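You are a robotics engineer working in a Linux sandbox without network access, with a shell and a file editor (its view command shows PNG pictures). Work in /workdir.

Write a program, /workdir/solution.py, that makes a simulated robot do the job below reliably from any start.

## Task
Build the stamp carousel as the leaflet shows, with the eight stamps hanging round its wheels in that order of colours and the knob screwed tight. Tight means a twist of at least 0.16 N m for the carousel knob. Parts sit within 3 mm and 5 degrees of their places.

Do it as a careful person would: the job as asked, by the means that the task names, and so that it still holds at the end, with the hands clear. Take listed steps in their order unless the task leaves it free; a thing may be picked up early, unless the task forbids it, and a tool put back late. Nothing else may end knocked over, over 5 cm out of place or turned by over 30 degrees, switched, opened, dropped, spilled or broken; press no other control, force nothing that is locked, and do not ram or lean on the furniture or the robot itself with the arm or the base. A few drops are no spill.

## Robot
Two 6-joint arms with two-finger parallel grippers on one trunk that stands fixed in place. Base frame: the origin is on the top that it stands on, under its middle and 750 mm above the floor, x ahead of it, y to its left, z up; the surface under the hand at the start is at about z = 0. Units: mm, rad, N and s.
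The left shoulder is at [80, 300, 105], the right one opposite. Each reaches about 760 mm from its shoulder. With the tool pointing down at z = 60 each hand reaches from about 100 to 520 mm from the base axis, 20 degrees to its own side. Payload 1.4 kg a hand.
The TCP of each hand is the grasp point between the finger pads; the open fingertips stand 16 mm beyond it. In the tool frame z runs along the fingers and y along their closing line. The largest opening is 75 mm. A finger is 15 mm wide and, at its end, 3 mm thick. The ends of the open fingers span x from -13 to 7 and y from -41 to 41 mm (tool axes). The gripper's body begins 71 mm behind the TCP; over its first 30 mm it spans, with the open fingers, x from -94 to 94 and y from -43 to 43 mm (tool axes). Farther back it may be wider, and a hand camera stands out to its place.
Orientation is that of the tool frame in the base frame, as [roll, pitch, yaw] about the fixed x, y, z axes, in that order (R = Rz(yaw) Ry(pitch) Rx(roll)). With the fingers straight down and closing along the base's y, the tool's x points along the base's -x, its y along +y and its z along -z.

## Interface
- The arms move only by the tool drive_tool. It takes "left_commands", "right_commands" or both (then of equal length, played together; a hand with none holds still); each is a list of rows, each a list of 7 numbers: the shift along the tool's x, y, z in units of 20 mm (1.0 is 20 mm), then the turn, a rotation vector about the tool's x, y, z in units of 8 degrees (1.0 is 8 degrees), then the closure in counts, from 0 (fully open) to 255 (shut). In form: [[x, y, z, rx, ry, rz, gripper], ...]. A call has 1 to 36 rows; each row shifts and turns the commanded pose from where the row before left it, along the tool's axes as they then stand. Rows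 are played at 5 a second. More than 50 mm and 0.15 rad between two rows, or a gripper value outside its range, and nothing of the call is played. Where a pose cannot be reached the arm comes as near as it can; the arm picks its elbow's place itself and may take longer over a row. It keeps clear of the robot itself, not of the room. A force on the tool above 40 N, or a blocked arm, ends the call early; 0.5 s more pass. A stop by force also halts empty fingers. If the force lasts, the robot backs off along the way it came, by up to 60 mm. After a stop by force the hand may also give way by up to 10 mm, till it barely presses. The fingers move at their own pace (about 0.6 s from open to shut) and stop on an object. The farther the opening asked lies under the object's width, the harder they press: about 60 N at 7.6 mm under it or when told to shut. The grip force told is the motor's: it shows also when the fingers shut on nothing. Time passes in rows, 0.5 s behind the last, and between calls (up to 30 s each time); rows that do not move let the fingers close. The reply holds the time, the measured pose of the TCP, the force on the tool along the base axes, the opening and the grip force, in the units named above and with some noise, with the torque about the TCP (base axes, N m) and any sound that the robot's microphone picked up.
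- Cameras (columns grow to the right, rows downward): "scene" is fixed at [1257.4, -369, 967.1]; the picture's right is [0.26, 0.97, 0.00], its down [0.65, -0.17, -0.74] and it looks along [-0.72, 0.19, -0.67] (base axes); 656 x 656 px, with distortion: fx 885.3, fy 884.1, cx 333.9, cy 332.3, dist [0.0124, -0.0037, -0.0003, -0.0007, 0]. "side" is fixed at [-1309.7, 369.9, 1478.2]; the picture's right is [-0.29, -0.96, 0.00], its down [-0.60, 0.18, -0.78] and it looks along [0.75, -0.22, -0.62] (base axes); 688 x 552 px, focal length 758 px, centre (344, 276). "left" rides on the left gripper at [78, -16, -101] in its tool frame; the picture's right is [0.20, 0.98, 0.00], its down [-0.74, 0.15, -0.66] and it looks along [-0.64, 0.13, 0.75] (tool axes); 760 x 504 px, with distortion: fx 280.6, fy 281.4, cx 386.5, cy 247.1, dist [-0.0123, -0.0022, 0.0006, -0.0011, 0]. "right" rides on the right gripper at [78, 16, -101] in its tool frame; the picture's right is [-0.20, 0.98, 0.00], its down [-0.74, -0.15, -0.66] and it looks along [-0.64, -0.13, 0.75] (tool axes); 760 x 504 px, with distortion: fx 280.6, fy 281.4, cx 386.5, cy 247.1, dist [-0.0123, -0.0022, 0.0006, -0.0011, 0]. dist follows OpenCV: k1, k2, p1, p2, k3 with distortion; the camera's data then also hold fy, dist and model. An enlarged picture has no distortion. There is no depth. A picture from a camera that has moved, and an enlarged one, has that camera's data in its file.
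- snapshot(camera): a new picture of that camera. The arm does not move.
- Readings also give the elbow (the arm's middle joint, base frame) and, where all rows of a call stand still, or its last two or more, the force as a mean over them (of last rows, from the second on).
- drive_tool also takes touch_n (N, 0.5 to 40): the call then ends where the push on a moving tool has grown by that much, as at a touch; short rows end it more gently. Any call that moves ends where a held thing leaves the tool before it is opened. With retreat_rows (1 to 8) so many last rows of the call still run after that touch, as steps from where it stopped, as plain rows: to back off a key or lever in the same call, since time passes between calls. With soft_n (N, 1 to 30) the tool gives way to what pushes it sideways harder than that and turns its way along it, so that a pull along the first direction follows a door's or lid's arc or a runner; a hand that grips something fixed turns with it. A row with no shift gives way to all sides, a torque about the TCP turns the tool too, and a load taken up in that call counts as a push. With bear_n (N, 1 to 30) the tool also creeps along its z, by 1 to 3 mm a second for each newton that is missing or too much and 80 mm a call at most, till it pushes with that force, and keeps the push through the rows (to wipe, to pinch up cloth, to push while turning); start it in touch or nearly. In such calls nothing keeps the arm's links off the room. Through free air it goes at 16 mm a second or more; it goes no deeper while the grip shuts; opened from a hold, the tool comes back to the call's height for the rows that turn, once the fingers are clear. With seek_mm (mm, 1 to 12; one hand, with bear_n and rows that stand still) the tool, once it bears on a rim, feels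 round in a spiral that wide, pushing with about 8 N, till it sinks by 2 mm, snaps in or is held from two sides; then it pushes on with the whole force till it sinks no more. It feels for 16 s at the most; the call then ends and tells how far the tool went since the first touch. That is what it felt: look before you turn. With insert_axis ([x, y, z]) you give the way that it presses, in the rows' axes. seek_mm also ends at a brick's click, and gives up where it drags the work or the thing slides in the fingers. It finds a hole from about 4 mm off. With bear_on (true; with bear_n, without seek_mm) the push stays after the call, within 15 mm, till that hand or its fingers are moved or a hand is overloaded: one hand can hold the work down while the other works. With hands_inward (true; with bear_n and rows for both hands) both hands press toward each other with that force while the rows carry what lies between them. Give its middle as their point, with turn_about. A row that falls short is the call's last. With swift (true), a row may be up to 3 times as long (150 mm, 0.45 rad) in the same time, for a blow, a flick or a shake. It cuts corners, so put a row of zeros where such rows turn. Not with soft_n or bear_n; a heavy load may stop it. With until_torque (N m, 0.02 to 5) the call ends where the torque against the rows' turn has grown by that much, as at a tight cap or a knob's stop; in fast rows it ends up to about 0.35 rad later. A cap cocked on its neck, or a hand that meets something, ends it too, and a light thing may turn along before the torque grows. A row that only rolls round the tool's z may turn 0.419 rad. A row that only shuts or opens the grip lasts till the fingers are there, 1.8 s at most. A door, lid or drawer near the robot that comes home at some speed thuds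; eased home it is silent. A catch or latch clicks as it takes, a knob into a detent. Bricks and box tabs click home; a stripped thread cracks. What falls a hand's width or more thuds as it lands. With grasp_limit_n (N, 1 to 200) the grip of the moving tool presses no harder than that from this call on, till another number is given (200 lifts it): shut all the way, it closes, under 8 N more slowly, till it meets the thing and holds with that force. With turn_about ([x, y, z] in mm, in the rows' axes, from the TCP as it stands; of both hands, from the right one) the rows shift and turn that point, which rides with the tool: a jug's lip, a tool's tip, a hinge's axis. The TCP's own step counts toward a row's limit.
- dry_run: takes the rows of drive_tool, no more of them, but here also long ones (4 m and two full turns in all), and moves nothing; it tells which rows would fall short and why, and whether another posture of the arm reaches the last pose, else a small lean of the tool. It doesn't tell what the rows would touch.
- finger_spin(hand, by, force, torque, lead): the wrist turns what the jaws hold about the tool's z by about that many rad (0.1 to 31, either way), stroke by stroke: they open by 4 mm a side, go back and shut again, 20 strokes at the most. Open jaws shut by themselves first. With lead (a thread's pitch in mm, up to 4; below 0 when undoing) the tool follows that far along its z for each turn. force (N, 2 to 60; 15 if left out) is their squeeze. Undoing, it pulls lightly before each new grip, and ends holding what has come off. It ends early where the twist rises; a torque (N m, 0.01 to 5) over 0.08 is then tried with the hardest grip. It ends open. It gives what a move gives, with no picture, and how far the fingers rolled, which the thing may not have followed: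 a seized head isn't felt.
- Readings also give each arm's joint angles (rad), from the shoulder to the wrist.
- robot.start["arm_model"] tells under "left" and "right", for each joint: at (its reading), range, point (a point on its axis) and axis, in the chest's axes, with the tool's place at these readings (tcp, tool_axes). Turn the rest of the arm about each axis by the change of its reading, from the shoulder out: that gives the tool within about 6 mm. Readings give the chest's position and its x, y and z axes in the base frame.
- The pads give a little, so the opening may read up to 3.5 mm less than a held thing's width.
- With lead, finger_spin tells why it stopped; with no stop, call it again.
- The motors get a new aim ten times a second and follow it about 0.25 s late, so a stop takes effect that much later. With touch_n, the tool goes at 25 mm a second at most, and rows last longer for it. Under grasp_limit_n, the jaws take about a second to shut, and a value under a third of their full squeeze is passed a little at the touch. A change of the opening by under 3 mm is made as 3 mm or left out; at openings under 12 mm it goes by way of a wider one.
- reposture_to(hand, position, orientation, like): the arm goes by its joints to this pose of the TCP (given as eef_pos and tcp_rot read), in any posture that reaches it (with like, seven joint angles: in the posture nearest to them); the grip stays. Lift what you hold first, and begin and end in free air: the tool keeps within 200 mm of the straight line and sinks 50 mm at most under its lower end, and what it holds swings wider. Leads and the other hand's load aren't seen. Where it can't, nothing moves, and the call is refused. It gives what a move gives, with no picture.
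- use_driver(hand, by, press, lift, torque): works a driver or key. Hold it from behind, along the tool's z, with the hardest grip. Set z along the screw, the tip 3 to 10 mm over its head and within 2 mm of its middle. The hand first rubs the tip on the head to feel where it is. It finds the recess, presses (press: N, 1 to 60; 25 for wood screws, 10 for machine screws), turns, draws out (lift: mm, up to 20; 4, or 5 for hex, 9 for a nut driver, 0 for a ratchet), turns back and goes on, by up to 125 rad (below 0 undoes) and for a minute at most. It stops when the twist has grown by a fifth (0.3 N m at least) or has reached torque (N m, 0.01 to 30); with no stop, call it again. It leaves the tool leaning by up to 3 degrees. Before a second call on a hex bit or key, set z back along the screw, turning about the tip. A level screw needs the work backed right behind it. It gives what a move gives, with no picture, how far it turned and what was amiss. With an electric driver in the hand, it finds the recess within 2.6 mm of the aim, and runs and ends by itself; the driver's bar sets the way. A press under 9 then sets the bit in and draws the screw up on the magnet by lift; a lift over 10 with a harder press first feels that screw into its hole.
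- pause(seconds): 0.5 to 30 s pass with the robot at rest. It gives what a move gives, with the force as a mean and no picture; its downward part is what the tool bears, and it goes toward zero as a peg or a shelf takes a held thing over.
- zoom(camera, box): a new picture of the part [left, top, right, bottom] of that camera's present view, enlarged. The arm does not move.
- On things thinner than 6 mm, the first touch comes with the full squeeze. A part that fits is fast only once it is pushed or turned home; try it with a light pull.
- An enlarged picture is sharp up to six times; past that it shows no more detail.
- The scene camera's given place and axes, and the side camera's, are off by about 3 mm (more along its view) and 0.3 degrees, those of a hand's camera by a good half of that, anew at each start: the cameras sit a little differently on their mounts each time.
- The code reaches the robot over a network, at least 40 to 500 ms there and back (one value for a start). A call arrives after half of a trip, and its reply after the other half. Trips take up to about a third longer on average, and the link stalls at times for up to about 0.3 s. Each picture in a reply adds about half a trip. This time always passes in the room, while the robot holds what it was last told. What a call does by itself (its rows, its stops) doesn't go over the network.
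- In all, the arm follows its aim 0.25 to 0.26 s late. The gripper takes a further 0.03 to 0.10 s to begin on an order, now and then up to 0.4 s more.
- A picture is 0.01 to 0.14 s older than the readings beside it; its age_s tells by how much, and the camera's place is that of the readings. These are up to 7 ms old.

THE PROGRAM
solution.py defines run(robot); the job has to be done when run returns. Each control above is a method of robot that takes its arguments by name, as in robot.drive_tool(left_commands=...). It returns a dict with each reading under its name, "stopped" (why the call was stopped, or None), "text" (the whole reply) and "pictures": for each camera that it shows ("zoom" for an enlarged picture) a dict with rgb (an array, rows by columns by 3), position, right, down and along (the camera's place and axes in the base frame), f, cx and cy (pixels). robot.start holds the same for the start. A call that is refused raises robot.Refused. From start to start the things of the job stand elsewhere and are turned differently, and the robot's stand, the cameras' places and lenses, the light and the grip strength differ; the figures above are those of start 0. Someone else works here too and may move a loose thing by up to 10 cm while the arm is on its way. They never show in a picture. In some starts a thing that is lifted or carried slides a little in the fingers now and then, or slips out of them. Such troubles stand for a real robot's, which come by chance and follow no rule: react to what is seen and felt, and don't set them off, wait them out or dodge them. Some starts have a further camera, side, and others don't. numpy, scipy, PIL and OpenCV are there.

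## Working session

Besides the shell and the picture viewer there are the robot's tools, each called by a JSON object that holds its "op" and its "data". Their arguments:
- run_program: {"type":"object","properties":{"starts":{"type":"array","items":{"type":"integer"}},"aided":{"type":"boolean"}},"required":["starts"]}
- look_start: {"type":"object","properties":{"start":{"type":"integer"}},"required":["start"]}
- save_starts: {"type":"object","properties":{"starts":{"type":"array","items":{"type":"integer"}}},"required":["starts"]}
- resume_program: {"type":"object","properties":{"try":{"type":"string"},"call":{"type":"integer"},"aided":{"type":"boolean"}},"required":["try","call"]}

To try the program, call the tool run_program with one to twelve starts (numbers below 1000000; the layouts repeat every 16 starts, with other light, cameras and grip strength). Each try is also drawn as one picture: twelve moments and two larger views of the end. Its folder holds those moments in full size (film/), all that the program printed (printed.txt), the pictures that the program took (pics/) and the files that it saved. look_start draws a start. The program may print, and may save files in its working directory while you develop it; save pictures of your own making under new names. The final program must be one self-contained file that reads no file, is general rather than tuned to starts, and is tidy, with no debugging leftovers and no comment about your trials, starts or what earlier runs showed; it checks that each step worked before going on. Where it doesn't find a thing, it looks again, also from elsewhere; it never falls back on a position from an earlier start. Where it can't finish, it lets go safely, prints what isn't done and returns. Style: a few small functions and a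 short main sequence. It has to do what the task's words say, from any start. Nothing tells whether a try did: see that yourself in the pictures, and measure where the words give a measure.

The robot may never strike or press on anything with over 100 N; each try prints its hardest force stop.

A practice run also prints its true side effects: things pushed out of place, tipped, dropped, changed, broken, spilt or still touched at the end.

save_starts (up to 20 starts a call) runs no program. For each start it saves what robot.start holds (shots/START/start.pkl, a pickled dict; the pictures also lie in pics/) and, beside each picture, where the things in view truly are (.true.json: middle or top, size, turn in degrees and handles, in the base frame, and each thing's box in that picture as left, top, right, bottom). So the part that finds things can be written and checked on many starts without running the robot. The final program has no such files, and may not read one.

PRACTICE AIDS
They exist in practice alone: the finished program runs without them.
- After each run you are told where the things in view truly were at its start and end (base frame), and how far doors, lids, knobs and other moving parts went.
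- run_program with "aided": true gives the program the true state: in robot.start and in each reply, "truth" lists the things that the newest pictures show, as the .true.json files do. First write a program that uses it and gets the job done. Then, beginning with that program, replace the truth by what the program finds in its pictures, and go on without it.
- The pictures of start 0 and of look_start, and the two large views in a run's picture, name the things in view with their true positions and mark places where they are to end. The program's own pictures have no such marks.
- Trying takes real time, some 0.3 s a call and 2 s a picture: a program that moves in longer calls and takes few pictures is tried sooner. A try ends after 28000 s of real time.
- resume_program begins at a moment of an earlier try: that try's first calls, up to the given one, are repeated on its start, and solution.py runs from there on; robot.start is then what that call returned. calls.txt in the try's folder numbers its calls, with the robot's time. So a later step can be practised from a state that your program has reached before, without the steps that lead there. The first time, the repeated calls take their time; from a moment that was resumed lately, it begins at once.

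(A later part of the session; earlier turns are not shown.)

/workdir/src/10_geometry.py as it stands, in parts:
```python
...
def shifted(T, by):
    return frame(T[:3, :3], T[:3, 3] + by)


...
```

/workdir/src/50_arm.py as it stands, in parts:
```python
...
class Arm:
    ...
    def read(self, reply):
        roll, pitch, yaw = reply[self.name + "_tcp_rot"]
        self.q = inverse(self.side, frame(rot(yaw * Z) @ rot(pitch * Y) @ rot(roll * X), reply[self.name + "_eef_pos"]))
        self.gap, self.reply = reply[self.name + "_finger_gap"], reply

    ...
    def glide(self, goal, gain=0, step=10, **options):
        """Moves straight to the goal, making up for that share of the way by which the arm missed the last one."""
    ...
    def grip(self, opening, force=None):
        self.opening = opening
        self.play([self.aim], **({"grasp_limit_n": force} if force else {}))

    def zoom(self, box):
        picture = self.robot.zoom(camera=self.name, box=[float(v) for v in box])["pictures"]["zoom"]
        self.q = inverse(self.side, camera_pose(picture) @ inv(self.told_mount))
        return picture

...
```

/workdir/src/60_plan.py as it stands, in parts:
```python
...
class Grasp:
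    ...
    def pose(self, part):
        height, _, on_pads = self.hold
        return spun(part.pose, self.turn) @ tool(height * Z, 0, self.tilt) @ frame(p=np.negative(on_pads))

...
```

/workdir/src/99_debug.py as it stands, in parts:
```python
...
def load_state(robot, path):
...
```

```bash
cd /workdir && cat src/50_arm.py src/55_calibrate.py src/60_plan.py
```

```text
# ---------------------------------------------------------------- moving an arm

OPEN = 75
HOME = np.array([-35, -25, 95, 82, 0, 0]) * DEG


def mirrored(q, side):
    return q * [side, 1, 1, 1, side, side]


class Arm:
    """One arm. Its poses are true ones: the readings corrected by joint offsets and a shift of the base."""

    def __init__(self, robot, name):
        self.robot, self.name, self.side = robot, name, SIDES[name]
        self.offsets, self.shift = np.zeros(6), np.zeros(3)
        self.read(robot.start)
        picture = robot.start["pictures"][name]
        self.told_mount = self.mount = inv(forward(self.side, self.q)[0]) @ camera_pose(picture)
        self.size = np.array(picture["rgb"].shape[1::-1], float)
        self.lens = self.zoom([0, 0, *self.size])
        self.aim, self.goal, self.opening = self.q, self.pose(), OPEN
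        self.perch = mirrored(HOME, self.side)      # where it waits and watches
        self.held = self.grasp = None               # the part in the fingers, with its pose in the tool frame

    def read(self, reply):
        roll, pitch, yaw = reply[self.name + "_tcp_rot"]
        self.q = inverse(self.side, frame(rot(yaw * Z) @ rot(pitch * Y) @ rot(roll * X), reply[self.name + "_eef_pos"]))
        self.gap, self.reply = reply[self.name + "_finger_gap"], reply

    def pose(self, q=None):
        return shifted(forward(self.side, (self.q if q is None else q) + self.offsets)[0], self.shift)

    def joints(self, pose, margin=0.0):
        """The joint readings for a pose, or None where it is out of reach."""
        q = inverse(self.side, shifted(pose, -self.shift))
        if q is not None and (q - self.offsets > LOW + margin).all() and (q - self.offsets < HIGH - margin).all():
            return q - self.offsets

    def balls(self, q, gap):
        """The hand's balls, fingers first, then the links'."""
        T, joints = forward(self.side, q + self.offsets)
        return np.vstack([placed(T, hand_balls(self.side, gap)), link_balls(joints)]) + [*self.shift, 0]

    def load(self):
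        """The held part in the base frame, as a list."""
        return [self.held.moved(self.pose())] if self.held else []

    def play(self, path, **options):
        """Sends the commanded joints along the path; a stop on the way is trouble."""
        poses = [forward(self.side, q)[0] for q in [self.aim, *path]]
        steps = [inv(a) @ b for a, b in zip(poses, poses[1:])]
        closure = 255 * (1 - self.opening / OPEN)
        rows = [[*(s[:3, 3] / 20).tolist(), *(rotvec(s[:3, :3]) / (8 * DEG)).tolist(), float(closure)] for s in steps]
        for i in range(0, len(rows), 36):
            self.read(self.robot.drive_tool(**{self.name + "_commands": rows[i:i + 36]}, **options))
            self.aim = path[min(i + 36, len(path)) - 1]
            if self.reply["stopped"] or abs(self.aim - self.q).max() > 0.15:
                debug("stopped", self.name, self.reply["stopped"], (self.aim - self.q) / DEG, self.reply["text"])  # DEBUG
                self.aim, self.goal = self.q, self.pose()
                raise Trouble(f"the {self.name} arm was stopped: {self.reply['stopped']}")

    def swing(self, *stops):
        """Moves by the joints through the given postures."""
        path = []
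        for a, b in zip([self.aim, *stops], stops):
            poses = [self.pose(q) for q in np.linspace(a, b, 9)]
            steps = [inv(s) @ t for s, t in zip(poses, poses[1:])]
            rows = 8 * max(max(norm(s[:3, 3]) / 28, norm(rotvec(s[:3, :3])) / 0.12) for s in steps)
            path += list(np.linspace(a, b, int(rows) + 2)[1:])
        self.goal = self.pose(stops[-1])
        self.play([*path[:-1], np.mean(path[-2:], axis=0), path[-1]])

    def miss(self):
        """The way from where the hand, or what it holds, is to where it should be."""
        point = self.held.middle() if self.held else np.zeros(3)
        return apply(self.goal, point) - apply(self.pose(), point)

    def glide(self, goal, gain=0, step=10, **options):
        """Moves straight to the goal, making up for that share of the way by which the arm missed the last one."""
        start = self.pose(self.aim)
        end = shifted(goal, (start[:3, 3] - self.goal[:3, 3] + np.multiply(gain, self.miss())).clip(-14, 14))
        n = int(max(norm(end[:3, 3] - start[:3, 3]) / step, norm(rotvec((inv(start) @ end)[:3, :3])) / 0.11)) + 1
        path = [self.joints(between(start, end, t), -0.04) for t in np.arange(1, n + 1) / n]
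        if any(q is None for q in path):
            raise Trouble("a straight move is out of reach")
        self.goal = goal
        self.play(path, **options)

    def creep(self, goal, step=4, tolerance=0.8, gain=0.8):
        """Goes to the goal in short steps, each corrected by the readings."""
        start = self.goal
        n = max(1, round(norm(goal[:3, 3] - start[:3, 3]) / step))
        for i in range(1, n + 6):
            self.glide(between(start, goal, min(1, i / n)), gain)
            if i >= n and norm(np.multiply(gain, self.miss())) < tolerance * np.max(gain):
                break
        debug("  crept", n, i, self.miss())  # DEBUG

    def grip(self, opening, force=None):
        self.opening = opening
        self.play([self.aim], **({"grasp_limit_n": force} if force else {}))

    def zoom(self, box):
        picture = self.robot.zoom(camera=self.name, box=[float(v) for v in box])["pictures"]["zoom"]
        self.q = inverse(self.side, camera_pose(picture) @ inv(self.told_mount))
        return picture

    def view(self, picture, error=np.eye(4)):
        """The view of a picture just taken, with the arm moved by its error."""
        balls = [placed(error, self.balls(self.q, self.gap)), self.other.balls(self.other.q, self.other.gap)]
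        return View(picture, error @ self.pose() @ self.mount, np.vstack(balls))

    def look(self, points):
        """A view enlarged to hold the points."""
        local = apply(inv(self.pose() @ self.mount), points)
        u = self.lens["f"] * local[:, :2] / np.maximum(local[:, 2:], 10) + [self.lens["cx"], self.lens["cy"]]
        u = u.clip(0, self.size * [1, 0.7])
        span = self.size * np.clip((np.ptp(u, axis=0) / self.size).max(), 1 / 5, 1)
        low = ((u.min(0) + u.max(0) - span) / 2).clip(0, self.size - span)
        return self.view(self.zoom([*low, *(low + span)]))

    def panorama(self):
        """The half of the picture that the hand leaves free, enlarged twice."""
        width, height = self.size / 2
        first, second = (self.zoom([x, 0, x + width, height]) for x in (0, width))
        return self.view({**first, "rgb": np.hstack([first["rgb"], second["rgb"]])})
# ---------------------------------------------------------------- calibration

# Expected size and spread of an arm's errors: joint offsets, shift of its base, shift and turn of its camera.
ERROR_MEAN = np.r_[np.array([0, 0.3, -0.2, 0, 0, 0]) * DEG, np.zeros(9)]
ERROR_SIGMA = np.r_[np.array([0.4, 0.5, 0.4, 4, 2, 2.5]) * DEG, [30] * 3, 1.2, 1.2, 1.5, [0.2 * DEG] * 3]


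def sighting(arm, view, foot):
    return arm, arm.q, apply(inv(view.pose), [foot.at(0), foot.at(ROD_TOP)])


def calibrate(arms, sightings):
    """Sets the arms' errors so that all sightings of the rod show one upright rod on the table; returns its place."""
    def misfits(x):
        gauge = []
        for arm, error in zip(arms, x[2:].reshape(2, -1) * ERROR_SIGMA + ERROR_MEAN):
            arm.offsets, arm.shift, arm.mount = error[:6], error[6:9], arm.told_mount @ twist(error[9:], np.zeros(3))
            usual = tool([300, 300 * arm.side, 130], 0, 0)
            gauge += [*(arm.pose(inverse(arm.side, usual)) - usual)[:3, 3] / 4]
        rods = [apply(arm.pose(q) @ arm.mount, ends) - [[*x[:2], 0], [*x[:2], ROD_TOP]] for arm, q, ends in sightings]
        return np.r_[np.ravel(rods) / 1.5, x[2:], gauge]

    x = least_squares(misfits, np.r_[300, np.zeros(31)]).x
    worst = abs(misfits(x)[:6 * len(sightings)]).reshape(-1, 6).max(1)
    debug("calibrated", x[:2], worst, *(arm.offsets / DEG for arm in arms))  # DEBUG
    if worst.max() > 5 and len(sightings) > 2:
        del sightings[worst.argmax()]
        return calibrate(arms, sightings)
    return np.array([*x[:2], 0])
# ---------------------------------------------------------------- planning

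BOARD = 8           # height of the boards that the parts stand on
STAND_OFF = 80      # how far behind a grasp the hand begins its approach
SPARE = 8           # room between each open finger and the part


class Cell:
    """What stands where: the arms, the parts on the carousel (its foot first) and the loose ones."""

    def __init__(self, robot):
        self.arms = [Arm(robot, name) for name in SIDES]
        self.arms[0].other, self.arms[1].other = self.arms[::-1]
        self.built, self.loose, self.visited = [], [], [[60, 340], [60, -340], [-30, 0]]

    def note_places(self):
        """Widens the work area to all parts; outside it stand the leaflet and other unknown things."""
        self.visited += [part.middle()[:2] + min(part.shape.radius, 40) * level(a)[:2]
                         for part in self.built + self.loose for a in np.arange(8) * np.pi / 4]


class Space:
    """The free space of one arm, with the other arm in a given posture."""

    def __init__(self, cell, arm, without=(), other_at=None):
        self.arm = arm
        self.blocks = np.vstack([STANDS, *(p.cylinders() for p in cell.built + cell.loose if p not in without)])
        self.other = arm.other.balls(*(other_at or (arm.other.q, arm.other.gap)))
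        self.sides = ConvexHull(cell.visited).equations

    def room(self, q, gap, held=None, floor=BOARD):
        """The least distance from the arm and what it holds to anything else."""
        balls = self.arm.balls(q, gap)
        if held is not None:
            balls = np.vstack([balls, held.moved(self.arm.pose(q)).balls()])
        low = balls[:, 2] - balls[:, 3]
        outside = (balls[:, :2] @ self.sides[:, :2].T + self.sides[:, 2]).max(1) + balls[:, 3]
        from_shoulder = norm(balls[:, :2] - shoulder_axis(self.arm.side)[:2], axis=1) + balls[:, 3]
        known = np.maximum(35 + 0.4 * low - outside, np.minimum(low - 130, 310 - from_shoulder)).min()
        known = max(known, 12 * np.exp(min(known - 12, 0) / 45))
        fingers = 2 * len(FINGER)
        rooms = [known, gaps_to(balls, self.blocks).min(), 3 * (low[:fingers].min() - floor) + 3, low[fingers:].min() - 16,
                 (cdist(balls[:, :3], self.other[:, :3]) - balls[:, 3:] - self.other[:, 3]).min()]
        self.why = np.argmin(rooms)  # DEBUG
        return min(rooms)

    def cost(self, stops, floor=BOARD):
        """How awkward it is to pass through the stops (pose, gap, held); infinite where it can't be done."""
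        postures = []
        for pose, _, _ in stops:
            postures.append(self.arm.joints(pose, 0.02))
            if postures[-1] is None:
                return np.inf
        postures = np.array(postures)
        room = np.inf
        for q, (_, gap, held) in zip(postures, stops):
            room = min(room, self.room(q, gap, held, floor))
            if room < 2:
                return np.inf
        slack = min((postures - LOW).min(), (HIGH - postures).min(), (postures[:, 2].min() - 0.2) / 4)
        self.least = room, slack  # DEBUG
        return 100 / min(room, 30) + 0.4 / min(slack, 0.3) + (postures[:, 4:] ** 2).sum(1).max()

    def route(self, goal, gap, held=None):
        """Postures that lead to the goal with the most room, drawing the arm in on the way as far as it helps."""
        start, options = self.arm.aim, []
        for share_out, share_in in product((0, 0.3, 0.6, 1), repeat=2):
            vias = [q + share * (np.r_[q[0], HOME[1:]] - q) for q, share in ((start, share_out), (goal, share_in)) if share]
            stops = [start, *vias, goal]
            path = np.vstack([np.linspace(a, b, int(abs(b - a).max() / 0.06) + 2)[1:] for a, b in zip(stops, stops[1:])])
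            near_end = np.minimum(abs(path - start).max(1), abs(path - goal).max(1))
            room = min(self.room(q, gap, held) + max(0, 20 - 80 * d) for q, d in zip(path, near_end))
            options.append((min(room, 35) - 0.05 * len(path), room, stops[1:]))
            if room >= 35:
                break
        _, room, stops = max(options, key=lambda o: o[0])
        debug("route", self.arm.name, len(stops), room)  # DEBUG
        if room < 8:
            raise Trouble("no free way for the arm")
        return stops


@dataclass
class Grasp:
    """How a hand takes a part: at which of its holds, tilted from its axis and turned about it."""
    arm: Arm
    hold: tuple
    tilt: float
    turn: float = 0
    cost: float = 0

    def pose(self, part):
        height, _, on_pads = self.hold
        return spun(part.pose, self.turn) @ tool(height * Z, 0, self.tilt) @ frame(p=np.negative(on_pads))

    def held(self, part):
        return part.moved(inv(self.pose(part)))

    def width(self):
        return self.hold[1]

    def opening(self):
        return self.hold[1] + (SPARE if self.hold[2] is PAD_CORNER else 2 * SPARE)

    def stops(self, part):
        return [(backed(self.pose(part), way), self.opening(), None) for way in (0, 25, 50, STAND_OFF)]

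    def fits(self, part):
        """Whether the shut fingers keep off the part's wider pieces."""
        wider = [c for c in self.held(part).cylinders() if c[6] > self.width() / 2 + 1]
        return not wider or gaps_to(hand_balls(self.arm.side, self.width()), np.array(wider)).min() > 0.5


def lift_poses(pose):
    return [shifted(pose, 15 * Z), shifted(pose, 35 * Z), backed(shifted(pose, 75 * Z), 40)]


def table_grasps(cell, part, hold, tilts):
    """The grasps with a level closing line by which an arm can lift the part, cheapest first."""
    turns = np.arange(0, 360, 10) * DEG
    if part.lying():
        turns = bearing(part.pose[2]) + np.array([0, 12, -12, 180, 192, 168]) * DEG
    floor = part.middle()[2] - min(part.shape.rests, key=lambda r: abs(np.cos(r[0]) - part.pose[2, 2]))[1]
    found = []
    for arm in cell.arms:
        space = Space(cell, arm, [part], (arm.other.perch, OPEN))
        for tilt in tilts:
            for turn in turns if Grasp(arm, hold, tilt).fits(part) else ():
                grasp = Grasp(arm, hold, tilt, turn)
                if grasp.pose(part)[2, 2] > -0.4:
                    continue
                lifts = [(pose, grasp.width(), grasp.held(part)) for pose in lift_poses(grasp.pose(part))[1:]]
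                grasp.cost = space.cost(grasp.stops(part) + lifts, floor)
                found += [grasp] * bool(np.isfinite(grasp.cost))
    return sorted(found, key=lambda g: g.cost)


def cheapest(options):
    """The (cost, ...) with the least cost, or None if none can be done."""
    return min((o for o in options if np.isfinite(o[0])), key=lambda o: o[0], default=None)


class OnRod:
    """The place of a part that goes over the rod and comes to rest at a height."""
    tilts = np.arange(15, 61, 5) * DEG

    def __init__(self, cell, height):
        self.cell, self.height = cell, height

    def at(self, height):
        return backed(self.cell.built[0].pose, -height)

    def seat(self):
        return self.at(self.height)

    def plan(self, grasp, held):
        """(cost, turn about the rod, height at which to let go) for a part held so."""
        space = Space(self.cell, grasp.arm, self.cell.built[:1], (grasp.arm.other.perch, OPEN))
        rod = np.array(self.cell.built[0].cylinders())
        release = self.height
        while release < ROD_TOP and gaps_to(placed(self.at(release) @ inv(held.pose), PALM), rod).min() < 4:
            release += 2

        def cost(turn):
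            poses = [spun(self.at(h), turn) @ inv(held.pose) for h in (ROD_TOP + 25, ROD_TOP, release)]
            return space.cost([(poses[0], grasp.width(), held), (poses[1], grasp.width(), None), (poses[2], grasp.opening(), None),
                               (backed(poses[2], STAND_OFF), grasp.opening(), None)]) + (release - self.height) / 8

        return cheapest((cost(turn), turn, release) for turn in np.arange(0, 360, 10) * DEG)


class InSlot:
    """The place of a stamp in one of a wheel's slots."""
    tilts = np.arange(0, 51, 10) * DEG

    def __init__(self, cell, wheel, slot):
        self.cell, self.wheel, self.slot = cell, wheel, slot

    def at(self, out, up):
        mouth = spun(self.wheel.pose, 2 * np.pi * self.slot / self.wheel.shape.slots)
        return mouth @ frame(p=(self.wheel.shape.radius - 18 + out, 0, DISC - 46.4 + up))

    def seat(self):
        return self.at(0, 0)

    def plan(self, grasp, held):
        """(cost, turn about the stamp's axis) for a stamp held so."""
        space = Space(self.cell, grasp.arm, (), (grasp.arm.other.perch, OPEN))

        def cost(turn):
            poses = [spun(self.at(*way), turn) @ inv(held.pose) for way in ((0, 8), (15, 8), (30, 8), (50, 15))]
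            return space.cost([(poses[0], grasp.width() + 10, None), *((pose, grasp.width(), None) for pose in poses[1:3]),
                               (poses[3], grasp.width(), held), *((backed(poses[0], way), grasp.width() + 10, None) for way in (30, 60))])

        return cheapest((cost(turn), turn) for turn in np.arange(0, 360, 10) * DEG)


def direct_plan(cell, part, place):
    """(cost, grasp) by which one arm takes the part from the table to its place."""
    if not part.upright():
        return None
    best = {}
    for grasp in table_grasps(cell, part, part.shape.holds[0], place.tilts):
        best.setdefault((grasp.arm.name, grasp.tilt), grasp)
    plans = [(grasp, place.plan(grasp, grasp.held(part))) for grasp in best.values()]
    return cheapest((grasp.cost + plan[0], grasp) for grasp, plan in plans if plan)


def meetings(cell, giving, part):
    """Poses of the part in which the giving arm can hold it out, with their costs."""
    space = Space(cell, giving.arm, [part], (giving.arm.other.perch, OPEN))
    found = []
    for x, y, z, slope, aside in product((200, 280), (-50, 50), (170, 250), (15, 55, 90), (-35, 0, 35)):
        R = rot((aside - 90 * giving.arm.side) * DEG * Z) @ rot(slope * DEG * Y)
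        for turn in np.arange(0, 360, 30) * DEG:
            shown = Part(part.shape, spun(frame(R, (x, y, z)), turn))
            pose = giving.pose(shown)
            cost = space.cost([(pose, giving.opening(), giving.held(part)), (backed(pose, 60), giving.opening(), None)])
            found.append((cost + z / 100, shown))
    return sorted((o for o in found if np.isfinite(o[0])), key=lambda o: o[0])


def handover_plan(cell, giving, part, place):
    """(cost, where the part is shown, grasp) by which the other arm takes it over and brings it to its place."""
    taker, options = giving.arm.other, []
    grasps = [Grasp(taker, part.shape.holds[0], tilt) for tilt in place.tilts]
    uses = sorted((plan[0], g.tilt) for g in grasps if (plan := place.plan(g, g.held(part))))[:3]
    for cost, shown in meetings(cell, giving, part)[:40] if uses else ():
        space = Space(cell, taker, [part], (giving.arm.joints(giving.pose(shown)), giving.width() + 4))
        for (use, tilt), turn in product(uses, np.arange(0, 360, 30) * DEG):
            taking = Grasp(taker, part.shape.holds[0], tilt, turn)
            options.append((cost + use + space.cost(taking.stops(shown)), shown, taking))
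    return cheapest(options)


def indirect_plan(cell, part, place):
    """(cost, grasp) by which one arm takes a part that does not stand upright, to hand it over."""
    tilts = np.arange(-180, 180, 10) * DEG
    grasps = table_grasps(cell, part, part.shape.holds[1], tilts)
    tried = {}
    for giving in grasps:
        if tried.setdefault((giving.arm.name, giving.tilt > 0), giving) is giving:
            if plan := handover_plan(cell, giving, part, place):
                return giving.cost + plan[0], giving


def vantage(arm, point, heading, back):
    """A posture that aims the tool down at the point from about that far back, or None."""
    for more, height, nearer in product(range(0, 30, 3), (260, 300), (0, 30, 60)):
        tilt = np.arctan2(back - nearer, height) + more * DEG
        q = arm.joints(tool(point - (back - nearer) * level(heading) + height * Z, heading, tilt), 0.05)
        if q is not None:
            return q


def perch_for(arm, foot):
    """A drawn-in posture from which the arm's camera watches the carousel."""
    way = (foot.at(0) - shoulder_axis(arm.side))[:2]
    shoulder = np.interp(norm(way), (270, 400), (-60, -38)) * DEG
    postures = [np.array([bearing(way), shoulder, 102 * DEG, pitch, 0, 0]) for pitch in np.arange(50, 86, 2) * DEG]
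    return max(postures, key=lambda q: unit(foot.at(0) - arm.pose(q)[:3, 3]) @ arm.pose(q)[:3, 2])
```

```bash
cd /workdir && cat src/70_see.py src/80_act.py src/99_debug.py dev/main1.py
```

```text
# ---------------------------------------------------------------- looking about

SURVEY = np.array([[-71, -31, 107, 80, 16, 95], [2, -35, 103, 82, 0, 76], [5, -31, 106, 81, -12, -49],
                   [30, -10, 100, 83, -12, -50], [52, -14, 121, 76, 62, -74], [22, -41, 127, 74, 53, -109]]) * DEG


def travel(cell, arm, goal, without=()):
    if goal is None:
        raise Trouble("a place is out of reach")
    arm.swing(*Space(cell, arm, without).route(goal, max(arm.gap, arm.opening), arm.held))


def first_sight(cell):
    """Sightings of the foot from wherever it first shows."""
    for turn, least in product((0, -25, 25), (0.7,)):
        found = []
        for arm in cell.arms:
            goal = mirrored(HOME + [turn * DEG, 0, 0, 0, 0, 0], arm.side)
            arm.swing(np.r_[arm.aim[0], goal[1:]], goal)
            view = arm.view(arm.zoom([0, 0, *arm.size]))
            if foot := find_foot(view):
                found.append((foot.score, sighting(arm, view, foot)))
                draw(view, [foot], "first sight")  # DEBUG
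        score, seen = max(found, key=lambda f: f[0], default=(0, None))
        debug("first sight", [f[0] for f in found])  # DEBUG
        if score > least:
            return [seen]
    raise Trouble("the foot is not to be seen")


def get_bearings(cell):
    """Finds the foot, and calibrates both arms on it."""
    sightings = first_sight(cell)
    cell.built = [Part(FOOT, frame(p=calibrate(cell.arms, sightings)))]
    cell.note_places()
    for arm in sorted(cell.arms, key=lambda a: a is not sightings[0][0]):
        for aside, back in ((0, 200), (-35, 150), (35, 150), (0, 100)):
            foot = cell.built[0]
            q = vantage(arm, foot.at(0), bearing(foot.at(0) - shoulder_axis(arm.side)) + aside * DEG, back)
            if q is None or Space(cell, arm).room(q, OPEN) < 20:
                continue
            travel(cell, arm, q)
            known = any(seen[0] is arm for seen in sightings)
            view = arm.look(foot.box(20)) if known else arm.view(arm.zoom([0, 0, *arm.size]))
            seen = fit_foot(view, foot) if known else find_foot(view)
            draw(view, [seen], "bearings")  # DEBUG
            if seen and seen.score > 0.65:
                sightings.append(sighting(arm, view, seen))
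                foot.pose = frame(p=calibrate(cell.arms, sightings))
        arm.perch = perch_for(arm, cell.built[0])
        travel(cell, arm, arm.perch)
    return sightings


def panoramas(cell, shift=0.0):
    """(arm, postures of both arms, picture) from each survey posture; shift turns these a little."""
    taken = []
    for arm in cell.arms:
        for q in SURVEY + [shift, 0, 0, 0, 0, 0]:
            if Space(cell, arm).room(mirrored(q, arm.side), OPEN) > 15:
                travel(cell, arm, mirrored(q, arm.side))
                taken.append((arm, arm.panorama(), arm.q, arm.other.q))
        travel(cell, arm, arm.perch)
    return taken


def recalibrate(cell, taken, sightings):
    """Adds the panoramas' sightings of the bare foot to the calibration, and moves their cameras to match."""
    foot = cell.built[0]
    for arm, view, q, _ in taken:
        if view.sees(foot.at(np.array([[0], [100]]))).all() and (seen := fit_foot(view, foot)).score > 0.7:
            sightings.append((arm, q, sighting(arm, view, seen)[2]))
    foot.pose = frame(p=calibrate(cell.arms, sightings))
    for arm, view, q, _ in taken:
        view.pose = arm.pose(q) @ arm.mount


def survey(cell, sightings=None):
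    """Finds the parts that are neither on the carousel nor in a hand; looks again while some are missing."""
    placed_already = cell.built + [arm.held for arm in cell.arms if arm.held]
    names = [name for name in COLOURS if name not in [p.name for p in placed_already]]
    counts = {shape: count - sum(p.shape is shape for p in placed_already)
              for shape, count in ((LARGE_WHEEL, 1), (SMALL_WHEEL, 1), (STAMP, 8), (TUBE, 2), (KNOB, 1))}
    taken = []
    for shift in (0, 0.2, -0.2):
        taken += panoramas(cell, shift)
        if sightings and not shift:
            recalibrate(cell, taken, sightings)
        views = [copy(view) for _, view, _, _ in taken]
        for view in views:
            view.cover(np.vstack([p.cylinders() for p in cell.built]))
        cell.loose = [part for shape, count in counts.items() for part in find_parts(views, shape, count)]
        if len(cell.loose) == sum(counts.values()):
            break
    if stamps := [p for p in cell.loose if p.shape is STAMP]:
        name_stamps(stamps, names)
    cell.note_places()
    for p in cell.loose: debug("found", p.name or p.shape.height, p.middle(), p.pose[:3, 2], p.score)  # DEBUG
    for view in views: draw(view, cell.loose, "survey")  # DEBUG


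def spot(cell, arm, part, reach):
    """Looks at a part that is to be taken and updates its pose; returns how far it was off."""
    view = arm.look(part.box(15 + 2 * reach))
    others = [p for p in cell.built + cell.loose if p is not part]
    if arm.other.held:
        seen = fit(view, part, spread([reach] * 3 + [0.01 * reach] * 2 + [0], part.pose[:3, :3]), others)
    else:
        seen = fit_resting(view, part, reach, others)
    draw(view, [seen], "spot", others)  # DEBUG
    debug("spot", arm.name, seen.score, seen.middle() - part.middle(), "in hand", apply(inv(arm.pose()), seen.middle()))  # DEBUG
    if seen.score < 0.5:
        raise Trouble("a part is not where it was")
    moved, part.pose = norm(seen.middle() - part.middle()), seen.pose
    return moved


def look_at_load(cell, arm, reach=2.0):
    """Finds how the held part sits in the fingers."""
    load = arm.load()[0]
    view = arm.look(load.box(15))
    doubt = spread(np.array([1, 0.5, 1, 0.01, 0.04, 0.015]) * reach, arm.pose()[:3, :3])
    motion, share = match(view, [load], arm.pose()[:3, 3], doubt)
    draw(view, [load.moved(motion)], "load")  # DEBUG
    debug("load", arm.name, share, apply(inv(arm.pose()) @ motion, load.middle()) - arm.held.middle(), rotvec(motion[:3, :3]) @ arm.pose()[:3, :3] / DEG)  # DEBUG
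    if share > 0.45:
        arm.held = load.moved(inv(arm.pose()) @ motion)
    return share


def wheel_groups(cell):
    """Each wheel on the carousel with the stamps that hang on it."""
    return [[wheel] + [p for p in cell.built if p.shape is STAMP and abs(p.at(46)[2] - wheel.at(DISC)[2]) < 25]
            for wheel in cell.built if wheel.shape.slots]


def move_all(parts, motion):
    for part in parts:
        part.pose = motion @ part.pose


def register(cell, view, focus, in_front, reach):
    """Moves the model of the carousel onto the view and turns its wheels to match; returns the share that fits."""
    foot = cell.built[0]
    doubt = spread(np.array([1, 1, 1, 0.003, 0.003, 0]) * reach)
    motion = search(view, cell.built, focus, doubt, in_front) if reach > 2 else np.eye(4)
    for _ in range(2):
        move_all(cell.built, align([view], cell.built, focus, doubt, in_front, motion)[0])
        motion = np.eye(4)
        for group in wheel_groups(cell):
            others = [*in_front, *(p for p in cell.built if p not in group)]
            turn, share = match(view, group, foot.at(0), spread([0, 0, 0, 0, 0, 0.02 * reach], foot.pose[:3, :3]), others)
            if share > 0.4:
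                move_all(group, turn)
    motion, share = align([view], cell.built, focus, doubt, in_front)
    move_all(cell.built, motion)
    return share


def measure(cell, arm, focus, reach=1.5):
    """Finds the carousel and the held part as the arm sees them, with the other arm's camera as a second eye."""
    foot, load = cell.built[0], arm.load()
    points = np.vstack([p.box(10) for p in cell.built[1:] + load] + [foot.at(h) + 65 * d for h in (0, 10) for d in (X, Y, -X, -Y)])
    views = [arm.look(np.vstack([points, foot.at(ROD_TOP + 10)]))]
    before = foot.at(ROD_TOP)  # DEBUG
    share = register(cell, views[0], focus, load, reach)
    debug("register", arm.name, share, foot.at(ROD_TOP) - before, foot.pose[:2, 2] / DEG)  # DEBUG
    draw(views[0], cell.built, "register", load)  # DEBUG
    if share < 0.45:
        raise Trouble("the carousel is not where it was")
    if not load:
        return share
    second = arm.other.look(np.vstack([points, foot.at(ROD_TOP + 10)]))
    error, share = match(second, cell.built, focus, spread([4, 4, 4, 0.012, 0.012, 0.012]), load)
    if share > 0.5:
        views.append(arm.other.view(second.picture, inv(error)))
    doubt = spread(np.array([1, 0.7, 1, 0.01, 0.03, 0.015]) * reach, arm.pose()[:3, :3])
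    rough = search(views[0], load, arm.pose()[:3, 3], doubt, cell.built)
    motion, fits = align(views, load, arm.pose()[:3, 3], doubt, cell.built, rough)
    debug("  second", share, apply(error, focus) - focus, "held", fits, apply(inv(arm.pose()) @ motion, load[0].middle()) - arm.held.middle(), rotvec(motion[:3, :3]) @ arm.pose()[:3, :3] / DEG)  # DEBUG
    for view in views: draw(view, [load[0].moved(motion)], "measure", cell.built, draw(view, cell.built, None, load, None, (0, 255, 0)))  # DEBUG
    if fits < 0.4:
        raise Trouble("the part in the fingers is not to be made out")
    arm.held = load[0].moved(inv(arm.pose()) @ motion)
    return fits
# ---------------------------------------------------------------- handling the parts

SQUEEZE = 25


def take(cell, grasp, part):
    """Brings the fingers round the part, looking on the way, and shuts them."""
    arm = grasp.arm
    arm.opening = grasp.opening()
    travel(cell, arm, arm.joints(backed(grasp.pose(part), STAND_OFF)))
    if spot(cell, arm, part, 6) > 8 and not np.isfinite(Space(cell, arm, [part]).cost(grasp.stops(part), -20)):
        raise Trouble("a part has moved out of reach")
    arm.glide(backed(grasp.pose(part), 60))
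    arm.creep(backed(grasp.pose(part), 32), step=14, tolerance=3)
    spot(cell, arm, part, 2.5)
    arm.creep(grasp.pose(part), step=6, tolerance=1)
    spot(cell, arm, part, 1.5)
    if norm((grasp.pose(part) - arm.pose())[:3, 3]) > 1.6:
        arm.creep(grasp.pose(part), tolerance=1)
    arm.grip(0, SQUEEZE)
    debug("gripped", arm.name, arm.gap, grasp.width(), arm.reply[arm.name + "_gripper_force"], "off", apply(inv(arm.pose()), grasp.pose(part)[:3, 3]))  # DEBUG
    if not -5 < arm.gap - grasp.width() < 2.5:
        raise Trouble("the fingers did not shut on the part")
    held = part.moved(inv(arm.pose()))
    arm.held, arm.grasp = held.moved(frame(p=-held.at(grasp.hold[0])[1] * Y)), grasp


def pick(cell, grasp, part):
    arm = grasp.arm
    take(cell, grasp, part)
    cell.loose.remove(part)
    for pose, step in zip(lift_poses(arm.pose()), (4, 7, 15)):
        arm.glide(pose, step=step) if step > 4 else arm.glide(shifted(arm.goal, 15 * Z), step=step)
    look_at_load(cell, arm)


def let_go(arm, spare=10):
    arm.grip(arm.grasp.width() + spare)
    part, arm.held = arm.load()[0], None
    return part


def hand_over(cell, giver, place):
    """Passes the held part to the other arm, which takes it the way it has to be fitted."""
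    travel(cell, giver, giver.perch)
    plan = handover_plan(cell, giver.grasp, giver.load()[0], place)
    if not plan:
        raise Trouble("no way to hand the part over")
    _, shown, taking = plan
    travel(cell, giver, giver.joints(giver.grasp.pose(shown)))
    look_at_load(cell, giver)
    part = giver.load()[0]
    take(cell, taking, part)
    let_go(giver)
    giver.glide(backed(giver.goal, 60))
    taking.arm.glide(backed(taking.arm.goal, 30))
    travel(cell, giver, giver.perch)
    look_at_load(cell, taking.arm)
    return taking.arm


def thread(cell, arm, place):
    """Puts the held part over the rod and lowers it as far as the hand can."""
    plan = place.plan(arm.grasp, arm.held)
    if not plan:
        raise Trouble("the rod is out of reach")
    _, turn, release = plan

    def over(height):
        return spun(place.at(height), turn) @ inv(arm.held.pose)

    travel(cell, arm, arm.joints(over(ROD_TOP + 25)))
    for height, reach in ((14, 4), (5, 1.5), (3, 1), (3, 1), (3, 1)):
        measure(cell, arm, place.at(ROD_TOP)[:3, 3], reach)
        off = apply(inv(place.at(ROD_TOP)), arm.load()[0].at(0))
        debug("over the rod", off, (inv(place.at(0)) @ arm.load()[0].pose)[:2, 2] / DEG)  # DEBUG
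        if norm(off[:2]) < 0.9 and off[2] < 7:
            break
        arm.creep(over(ROD_TOP + height), step=3, tolerance=0.6)
    arm.creep(over(ROD_TOP - 2), step=3, tolerance=9, gain=np.array([0.8, 0.8, 0]))
    arm.glide(over(ROD_TOP - 18), step=2)
    debug("entered", arm.miss(), arm.reply[arm.name + "_ft_force"])  # DEBUG
    measure(cell, arm, place.at(ROD_TOP)[:3, 3], 2.5)
    off = apply(inv(place.at(ROD_TOP)), arm.load()[0].at(0))
    debug("on the rod", off)  # DEBUG
    if off[2] > -9 or norm(off[:2]) > 3:
        raise Trouble("the part did not go over the rod")
    arm.glide(shifted(arm.goal, (release - ROD_TOP - off[2]) * place.at(0)[:3, 2]), step=5)
    debug("lowered", release, arm.miss(), arm.reply[arm.name + "_ft_force"])  # DEBUG
    part = let_go(arm, 14)
    part.pose = backed(spun(place.seat(), bearing((inv(place.seat()) @ part.pose)[:, 0])), 0)
    arm.glide(backed(arm.goal, STAND_OFF))
    return part


def hang(cell, arm, place):
    """Slides the held stamp into its slot and lowers it into the seat."""
    plan = place.plan(arm.grasp, arm.held)
    if not plan:
        raise Trouble("the slot is out of reach")

    def at(out, up):
        return spun(place.at(out, up), plan[1]) @ inv(arm.held.pose)

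    travel(cell, arm, arm.joints(at(50, 15)))
    for out, reach in ((29, 4), (19, 1.5)):
        measure(cell, arm, place.at(0, 46)[:3, 3], reach)
        debug("before the slot", apply(inv(place.seat()), arm.load()[0].at(40)) - 40 * Z)  # DEBUG
        arm.creep(at(out, 8), step=5, tolerance=0.8)
    arm.creep(at(10, 8), step=4, tolerance=9)
    for _ in range(3):
        arm.creep(at(-0.5, 7), step=3.5, tolerance=1.5, gain=0.5)
        measure(cell, arm, place.at(0, 46)[:3, 3])
        off = apply(inv(place.seat()), arm.load()[0].at(40)) - 40 * Z
        debug("in the slot", off, arm.miss())  # DEBUG
        if norm(off[:2]) < 1.7:
            break
    else:
        raise Trouble("the stamp did not go into its slot")
    arm.creep(at(0, 2), step=3, tolerance=2, gain=0.5)
    part = let_go(arm)
    part.pose = place.seat()
    arm.glide(backed(arm.goal, 60))
    return part


def check_seated(cell, arm, part):
    """Looks at a part just fitted; returns how far it is from its seat."""
    view = arm.look(np.vstack([p.box(10) for p in cell.built]))
    register(cell, view, part.middle(), [part], 2.5)
    doubt = spread([1, 1, 2, 0.02, 0.02, 0.05 if part.shape.slots else 0], part.pose[:3, :3])
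    seen = fit(view, part, doubt, cell.built)
    draw(view, [seen], "seated", cell.built)  # DEBUG
    debug("seated", part.name, seen.score, apply(inv(part.pose), seen.at(0)), (inv(part.pose) @ seen.pose)[:2, 2] / DEG)  # DEBUG


def fetch(cell, parts, place):
    """Takes the handiest of the parts; returns the arm that holds it ready for its place."""
    plan = cheapest((*plan, part) for part in parts if (plan := direct_plan(cell, part, place)))
    if plan:
        debug("plan", plan[2].name, plan[0], plan[1].arm.name, plan[1].tilt / DEG)  # DEBUG
        pick(cell, *plan[1:])
        return plan[1].arm
    plan = cheapest((*plan, part) for part in parts if (plan := indirect_plan(cell, part, place)))
    if not plan:
        raise Trouble("no way to take the part")
    debug("indirect plan", plan[2].name, plan[0], plan[1].arm.name, plan[1].tilt / DEG)  # DEBUG
    pick(cell, *plan[1:])
    return hand_over(cell, plan[1].arm, place)


def straighten(cell):
    """Stands the model of the carousel upright on the table again, where the last look had it."""
    foot = cell.built[0]
    move_all(cell.built, frame(rot(bearing(foot.pose[:, 0]) * Z), foot.at(90) * [1, 1, 0]) @ inv(foot.pose))


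def fit_part(cell, parts, place, put):
    arm = fetch(cell, parts, place)
    part = put(cell, arm, place)
    cell.built.append(part)
    measure(cell, arm, part.middle(), 2.5)
    travel(cell, arm, arm.perch)
    straighten(cell)


def slots_for(cell, wheel, names):
    """The slot for each colour, counter-clockwise in the given order, turned so that the arms reach them best."""
    def cost(name, slot):
        stamp = next((p for p in cell.loose if p.name == name), None)
        if stamp is None:
            return 0
        place = InSlot(cell, wheel, slot)
        plan = direct_plan(cell, stamp, place) if stamp.upright() else indirect_plan(cell, stamp, place)
        return plan[0] if plan else 1000

    first = min(range(len(names)), key=lambda k: sum(cost(name, k + i) for i, name in enumerate(names)))
    return {name: first + i for i, name in enumerate(names)}
import pickle, time, os
np.set_printoptions(precision=2, suppress=True, linewidth=170)
_LOG = []


def debug(*a, quiet=False):
    with open("debug.txt", "a") as f:
        print(*[round(float(x), 2) if isinstance(x, (float, np.floating)) else x for x in a], file=f)


def draw(view, parts, name=None, in_front=(), im=None, col=(255, 0, 255)):
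    if im is None:
        im = view.rgb[..., ::-1].copy()
        im[~view.mask] = im[~view.mask] * 0.8 + [40, 0, 0]
    if parts:
        for u in view.px(view.outline(parts, in_front)[0]):
            cv2.circle(im, tuple(int(x * 16) for x in u), 12, col, -1, cv2.LINE_AA, 4)
    if name:
        os.makedirs("dbg", exist_ok=True)
        _LOG.append(name)
        cv2.imwrite(f"dbg/{len(_LOG):03d}_{name.replace(' ', '_')}.jpg", im)
    return im


def truth_of(robot_reply, shape_name):
    return [t for t in robot_reply.get("truth", []) if shape_name in t["name"]]


def save_state(cell, tag):
    robot = cell.arms[0].robot
    shapes = {id(globals()[n]): n for n in ("FOOT", "TUBE", "STAMP", "KNOB", "LARGE_WHEEL", "SMALL_WHEEL")}
    enc = lambda p: p and (shapes[id(p.shape)], p.pose, p.name, p.colour)
    arms = [{**{k: v for k, v in vars(a).items() if k not in ("robot", "other", "held", "grasp", "reply", "lens")}, "held": enc(a.held),
             "lens": {k: v for k, v in a.lens.items() if k != "rgb"},
             "grasp": a.grasp and (a.grasp.hold, a.grasp.tilt, a.grasp.turn)} for a in cell.arms]
    pickle.dump((arms, [enc(p) for p in cell.built], [enc(p) for p in cell.loose], cell.visited), open(f"state_{tag}.pkl", "wb"))
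    debug("=== state", tag, "time", cell.arms[0].reply["time"], cell.arms[1].reply["time"], "real", round(time.time() - _T0))


def load_state(robot, path):
    arms, built, loose, visited = pickle.load(open(path, "rb"))
    dec = lambda e: e and Part(globals()[e[0]], *e[1:])
    cell = Cell.__new__(Cell)
    cell.arms, cell.built, cell.loose, cell.visited = [Arm.__new__(Arm) for a in arms], [dec(e) for e in built], [dec(e) for e in loose], visited
    for a, d, o in zip(cell.arms, arms, cell.arms[::-1]):
        vars(a).update(d, robot=robot, other=o, held=dec(d["held"]), grasp=d["grasp"] and Grasp(a, *d["grasp"]), reply={"time": 0})
    return cell


_T0 = time.time()
def run(robot):
    cell = Cell(robot)
    try:
        survey(cell, get_bearings(cell))
        save_state(cell, "survey")
        for shape, height in ((TUBE, 16), (LARGE_WHEEL, 71)):
            fit_part(cell, [p for p in cell.loose if p.shape is shape], OnRod(cell, height), thread)
            save_state(cell, f"rod{height}")
        wheel = cell.built[-1]
        for name, slot in slots_for(cell, wheel, ("red", "blue", "green", "yellow", "black")).items():
            fit_part(cell, [p for p in cell.loose if p.name == name], InSlot(cell, wheel, slot), hang)
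            save_state(cell, name)
    except Trouble as t:
        print("trouble", t)
```

```bash
cd /workdir && cat dev/mont.py && tail -25 runs/013_start3/calls.txt | cut -c1-260 && python3 dev/mont.py /tmp/m.jpg 3 640 runs/013_start3/dbg/0{35,36,37,38,39,40}_*.jpg; ls runs/013_start3/film
```

```text
import sys,cv2,numpy as np
# mont.py out cols width files...
out,cols,w=sys.argv[1],int(sys.argv[2]),int(sys.argv[3])
ims=[]
for f in sys.argv[4:]:
    a=cv2.imread(f); a=cv2.resize(a,(w,int(a.shape[0]*w/a.shape[1])),interpolation=cv2.INTER_AREA)
    cv2.putText(a,f.split('/')[-1][:-4],(3,14),0,0.45,(255,0,255),1); ims.append(a)
h=max(a.shape[0] for a in ims)
ims=[np.pad(a,((0,h-a.shape[0]),(0,0),(0,0))) for a in ims]
while len(ims)%cols: ims.append(np.zeros_like(ims[0]))
cv2.imwrite(out,np.vstack([np.hstack(ims[i:i+cols]) for i in range(0,len(ims),cols)]))
97 137.1 s drive_tool
98 137.8 s drive_tool
99 138.6 s drive_tool
100 139.3 s drive_tool
101 140.0 s drive_tool
102 140.1 s zoom
103 140.2 s zoom
104 141.3 s drive_tool
105 142.1 s drive_tool
106 142.8 s drive_tool
107 143.5 s drive_tool
108 143.6 s zoom
109 143.8 s zoom
110 144.9 s drive_tool
111 145.6 s drive_tool
112 146.3 s drive_tool
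113 147.1 s drive_tool
114 147.9 s drive_tool
115 148.6 s drive_tool
116 149.3 s drive_tool
117 150.1 s drive_tool
118 152.3 s drive_tool
119 152.3 s zoom
120 152.6 s zoom
121 160.3 s drive_tool
00_0s.png
01_16s.png
02_30s.png
03_35s.png
04_52s.png
05_67s.png
06_82s.png
07_107s.png
08_122s.png
09_128s.png
10_144s.png
11_160s.png
```

View /workdir/runs/013_start3/film.png

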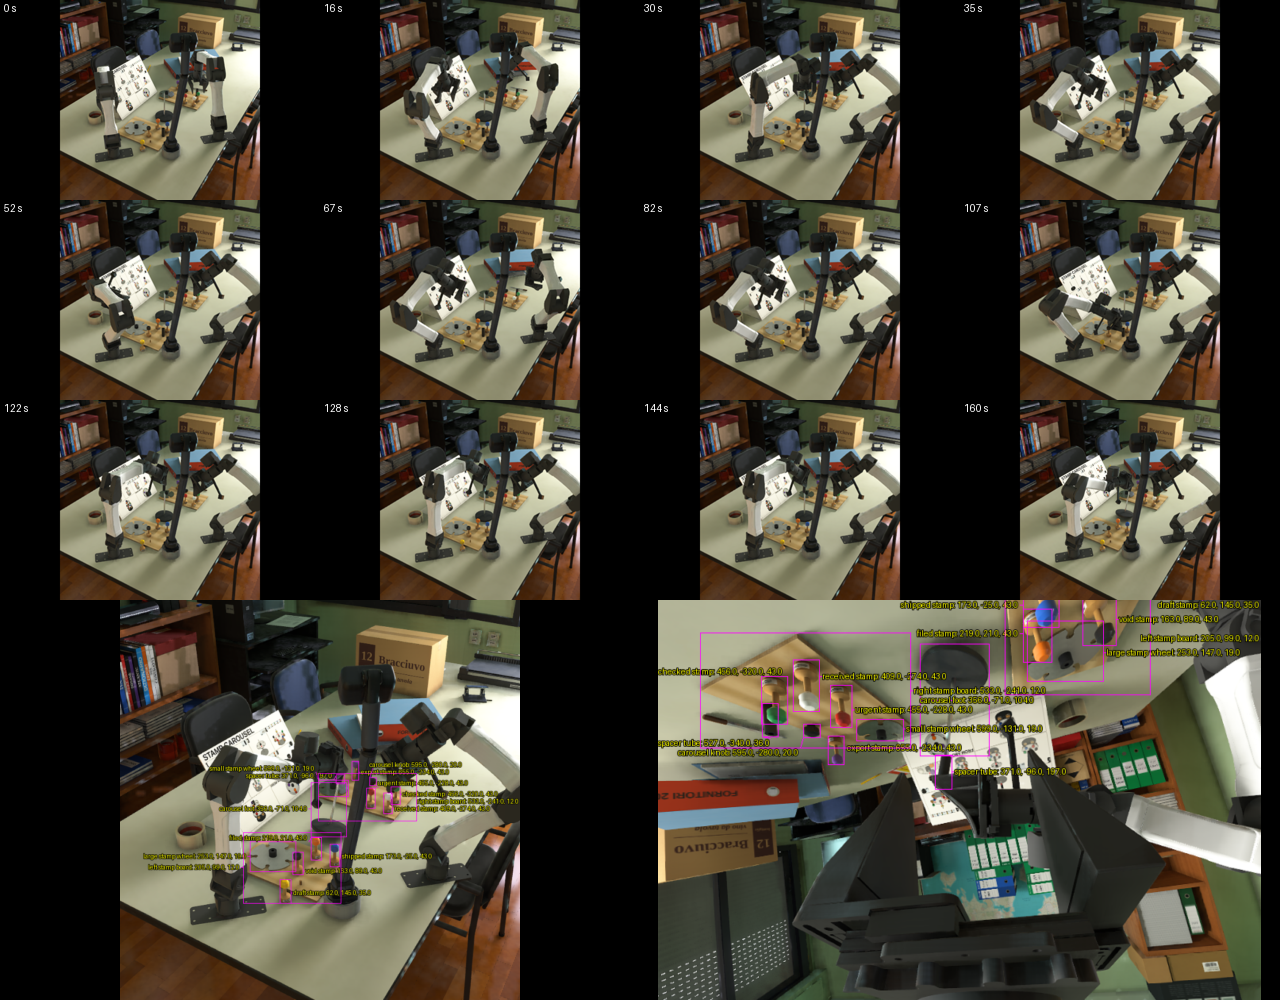

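View /tmp/m.jpg

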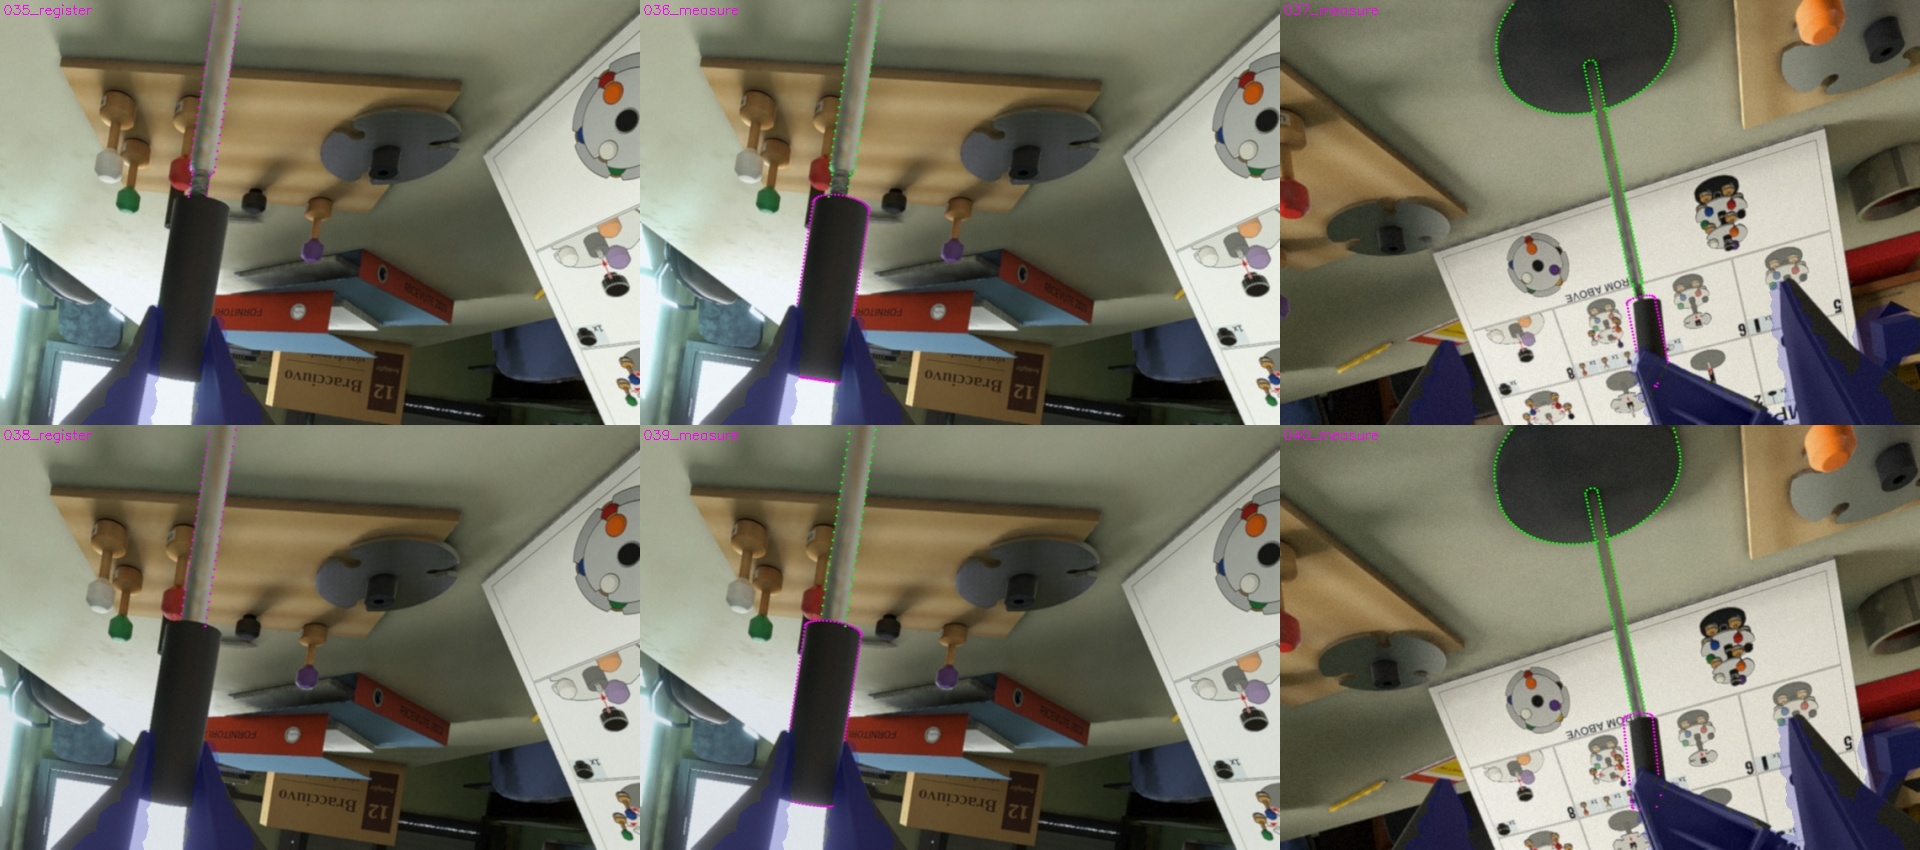

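```bash
cd /workdir && cat build.py && grep -n " 81\.\| 8[0-9]\.[0-9] s" runs/013_start3/calls.txt | head; cat runs/013_start3/printed.txt; cat > dev/e1.py <<'EOF'
def run(robot):
    cell = load_state(robot, "/workdir/runs/013_start3/state_survey.pkl")
    arm = cell.arms[0]
    for a in cell.arms:
        a.read(robot.start); a.aim = a.q; a.goal = a.pose()
    arm.opening = 0
    def tr(tag):
        p = robot.zoom(camera="right", box=[330, 100, 482, 201])
        cv2.imwrite(f"{tag}.jpg", p["pictures"]["zoom"]["rgb"][..., ::-1])
        print(tag, [(t["name"], t.get("middle", t.get("top")), t["size"], t.get("turn")) for t in p.get("truth", []) if "foot" in t["name"] or "tube" in t["name"] and t.get("middle", t.get("top"))[0] < 400], arm.pose()[:3, 3], arm.reply["left_ft_force"], arm.reply["text"].count("sound"))
    print(robot.start.get("truth", [None])[:1])
    tr("a0")
    arm.glide(shifted(arm.goal, 8 * Z), step=3)
    tr("a1")
    arm.grip(21)
    print(arm.reply["text"])
    tr("a2")
    arm.grip(21)
    tr("a3")
EOF
python3 build.py dev/e1.py
```

```text
import glob,sys,re
final='final' in sys.argv
main=[a for a in sys.argv[1:] if a.endswith('.py')]
parts=[open(f).read().rstrip('\n') for f in sorted(glob.glob('/workdir/src/*.py')) if not(final and 'debug' in f)]
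parts+=[open(f).read() for f in main]
s='\n\n\n'.join(parts)+'\n'
if final: s=''.join(l for l in s.splitlines(True) if '# DEBUG' not in l)
open('/workdir/solution.py','w').write(s)
print(len(s.splitlines()),'lines')
50:50 81.6 s drive_tool
trouble the left arm was stopped: stopped in row 32 (left hand): the arm was blocked; the commanded pose is now the measured one
1531 lines
```

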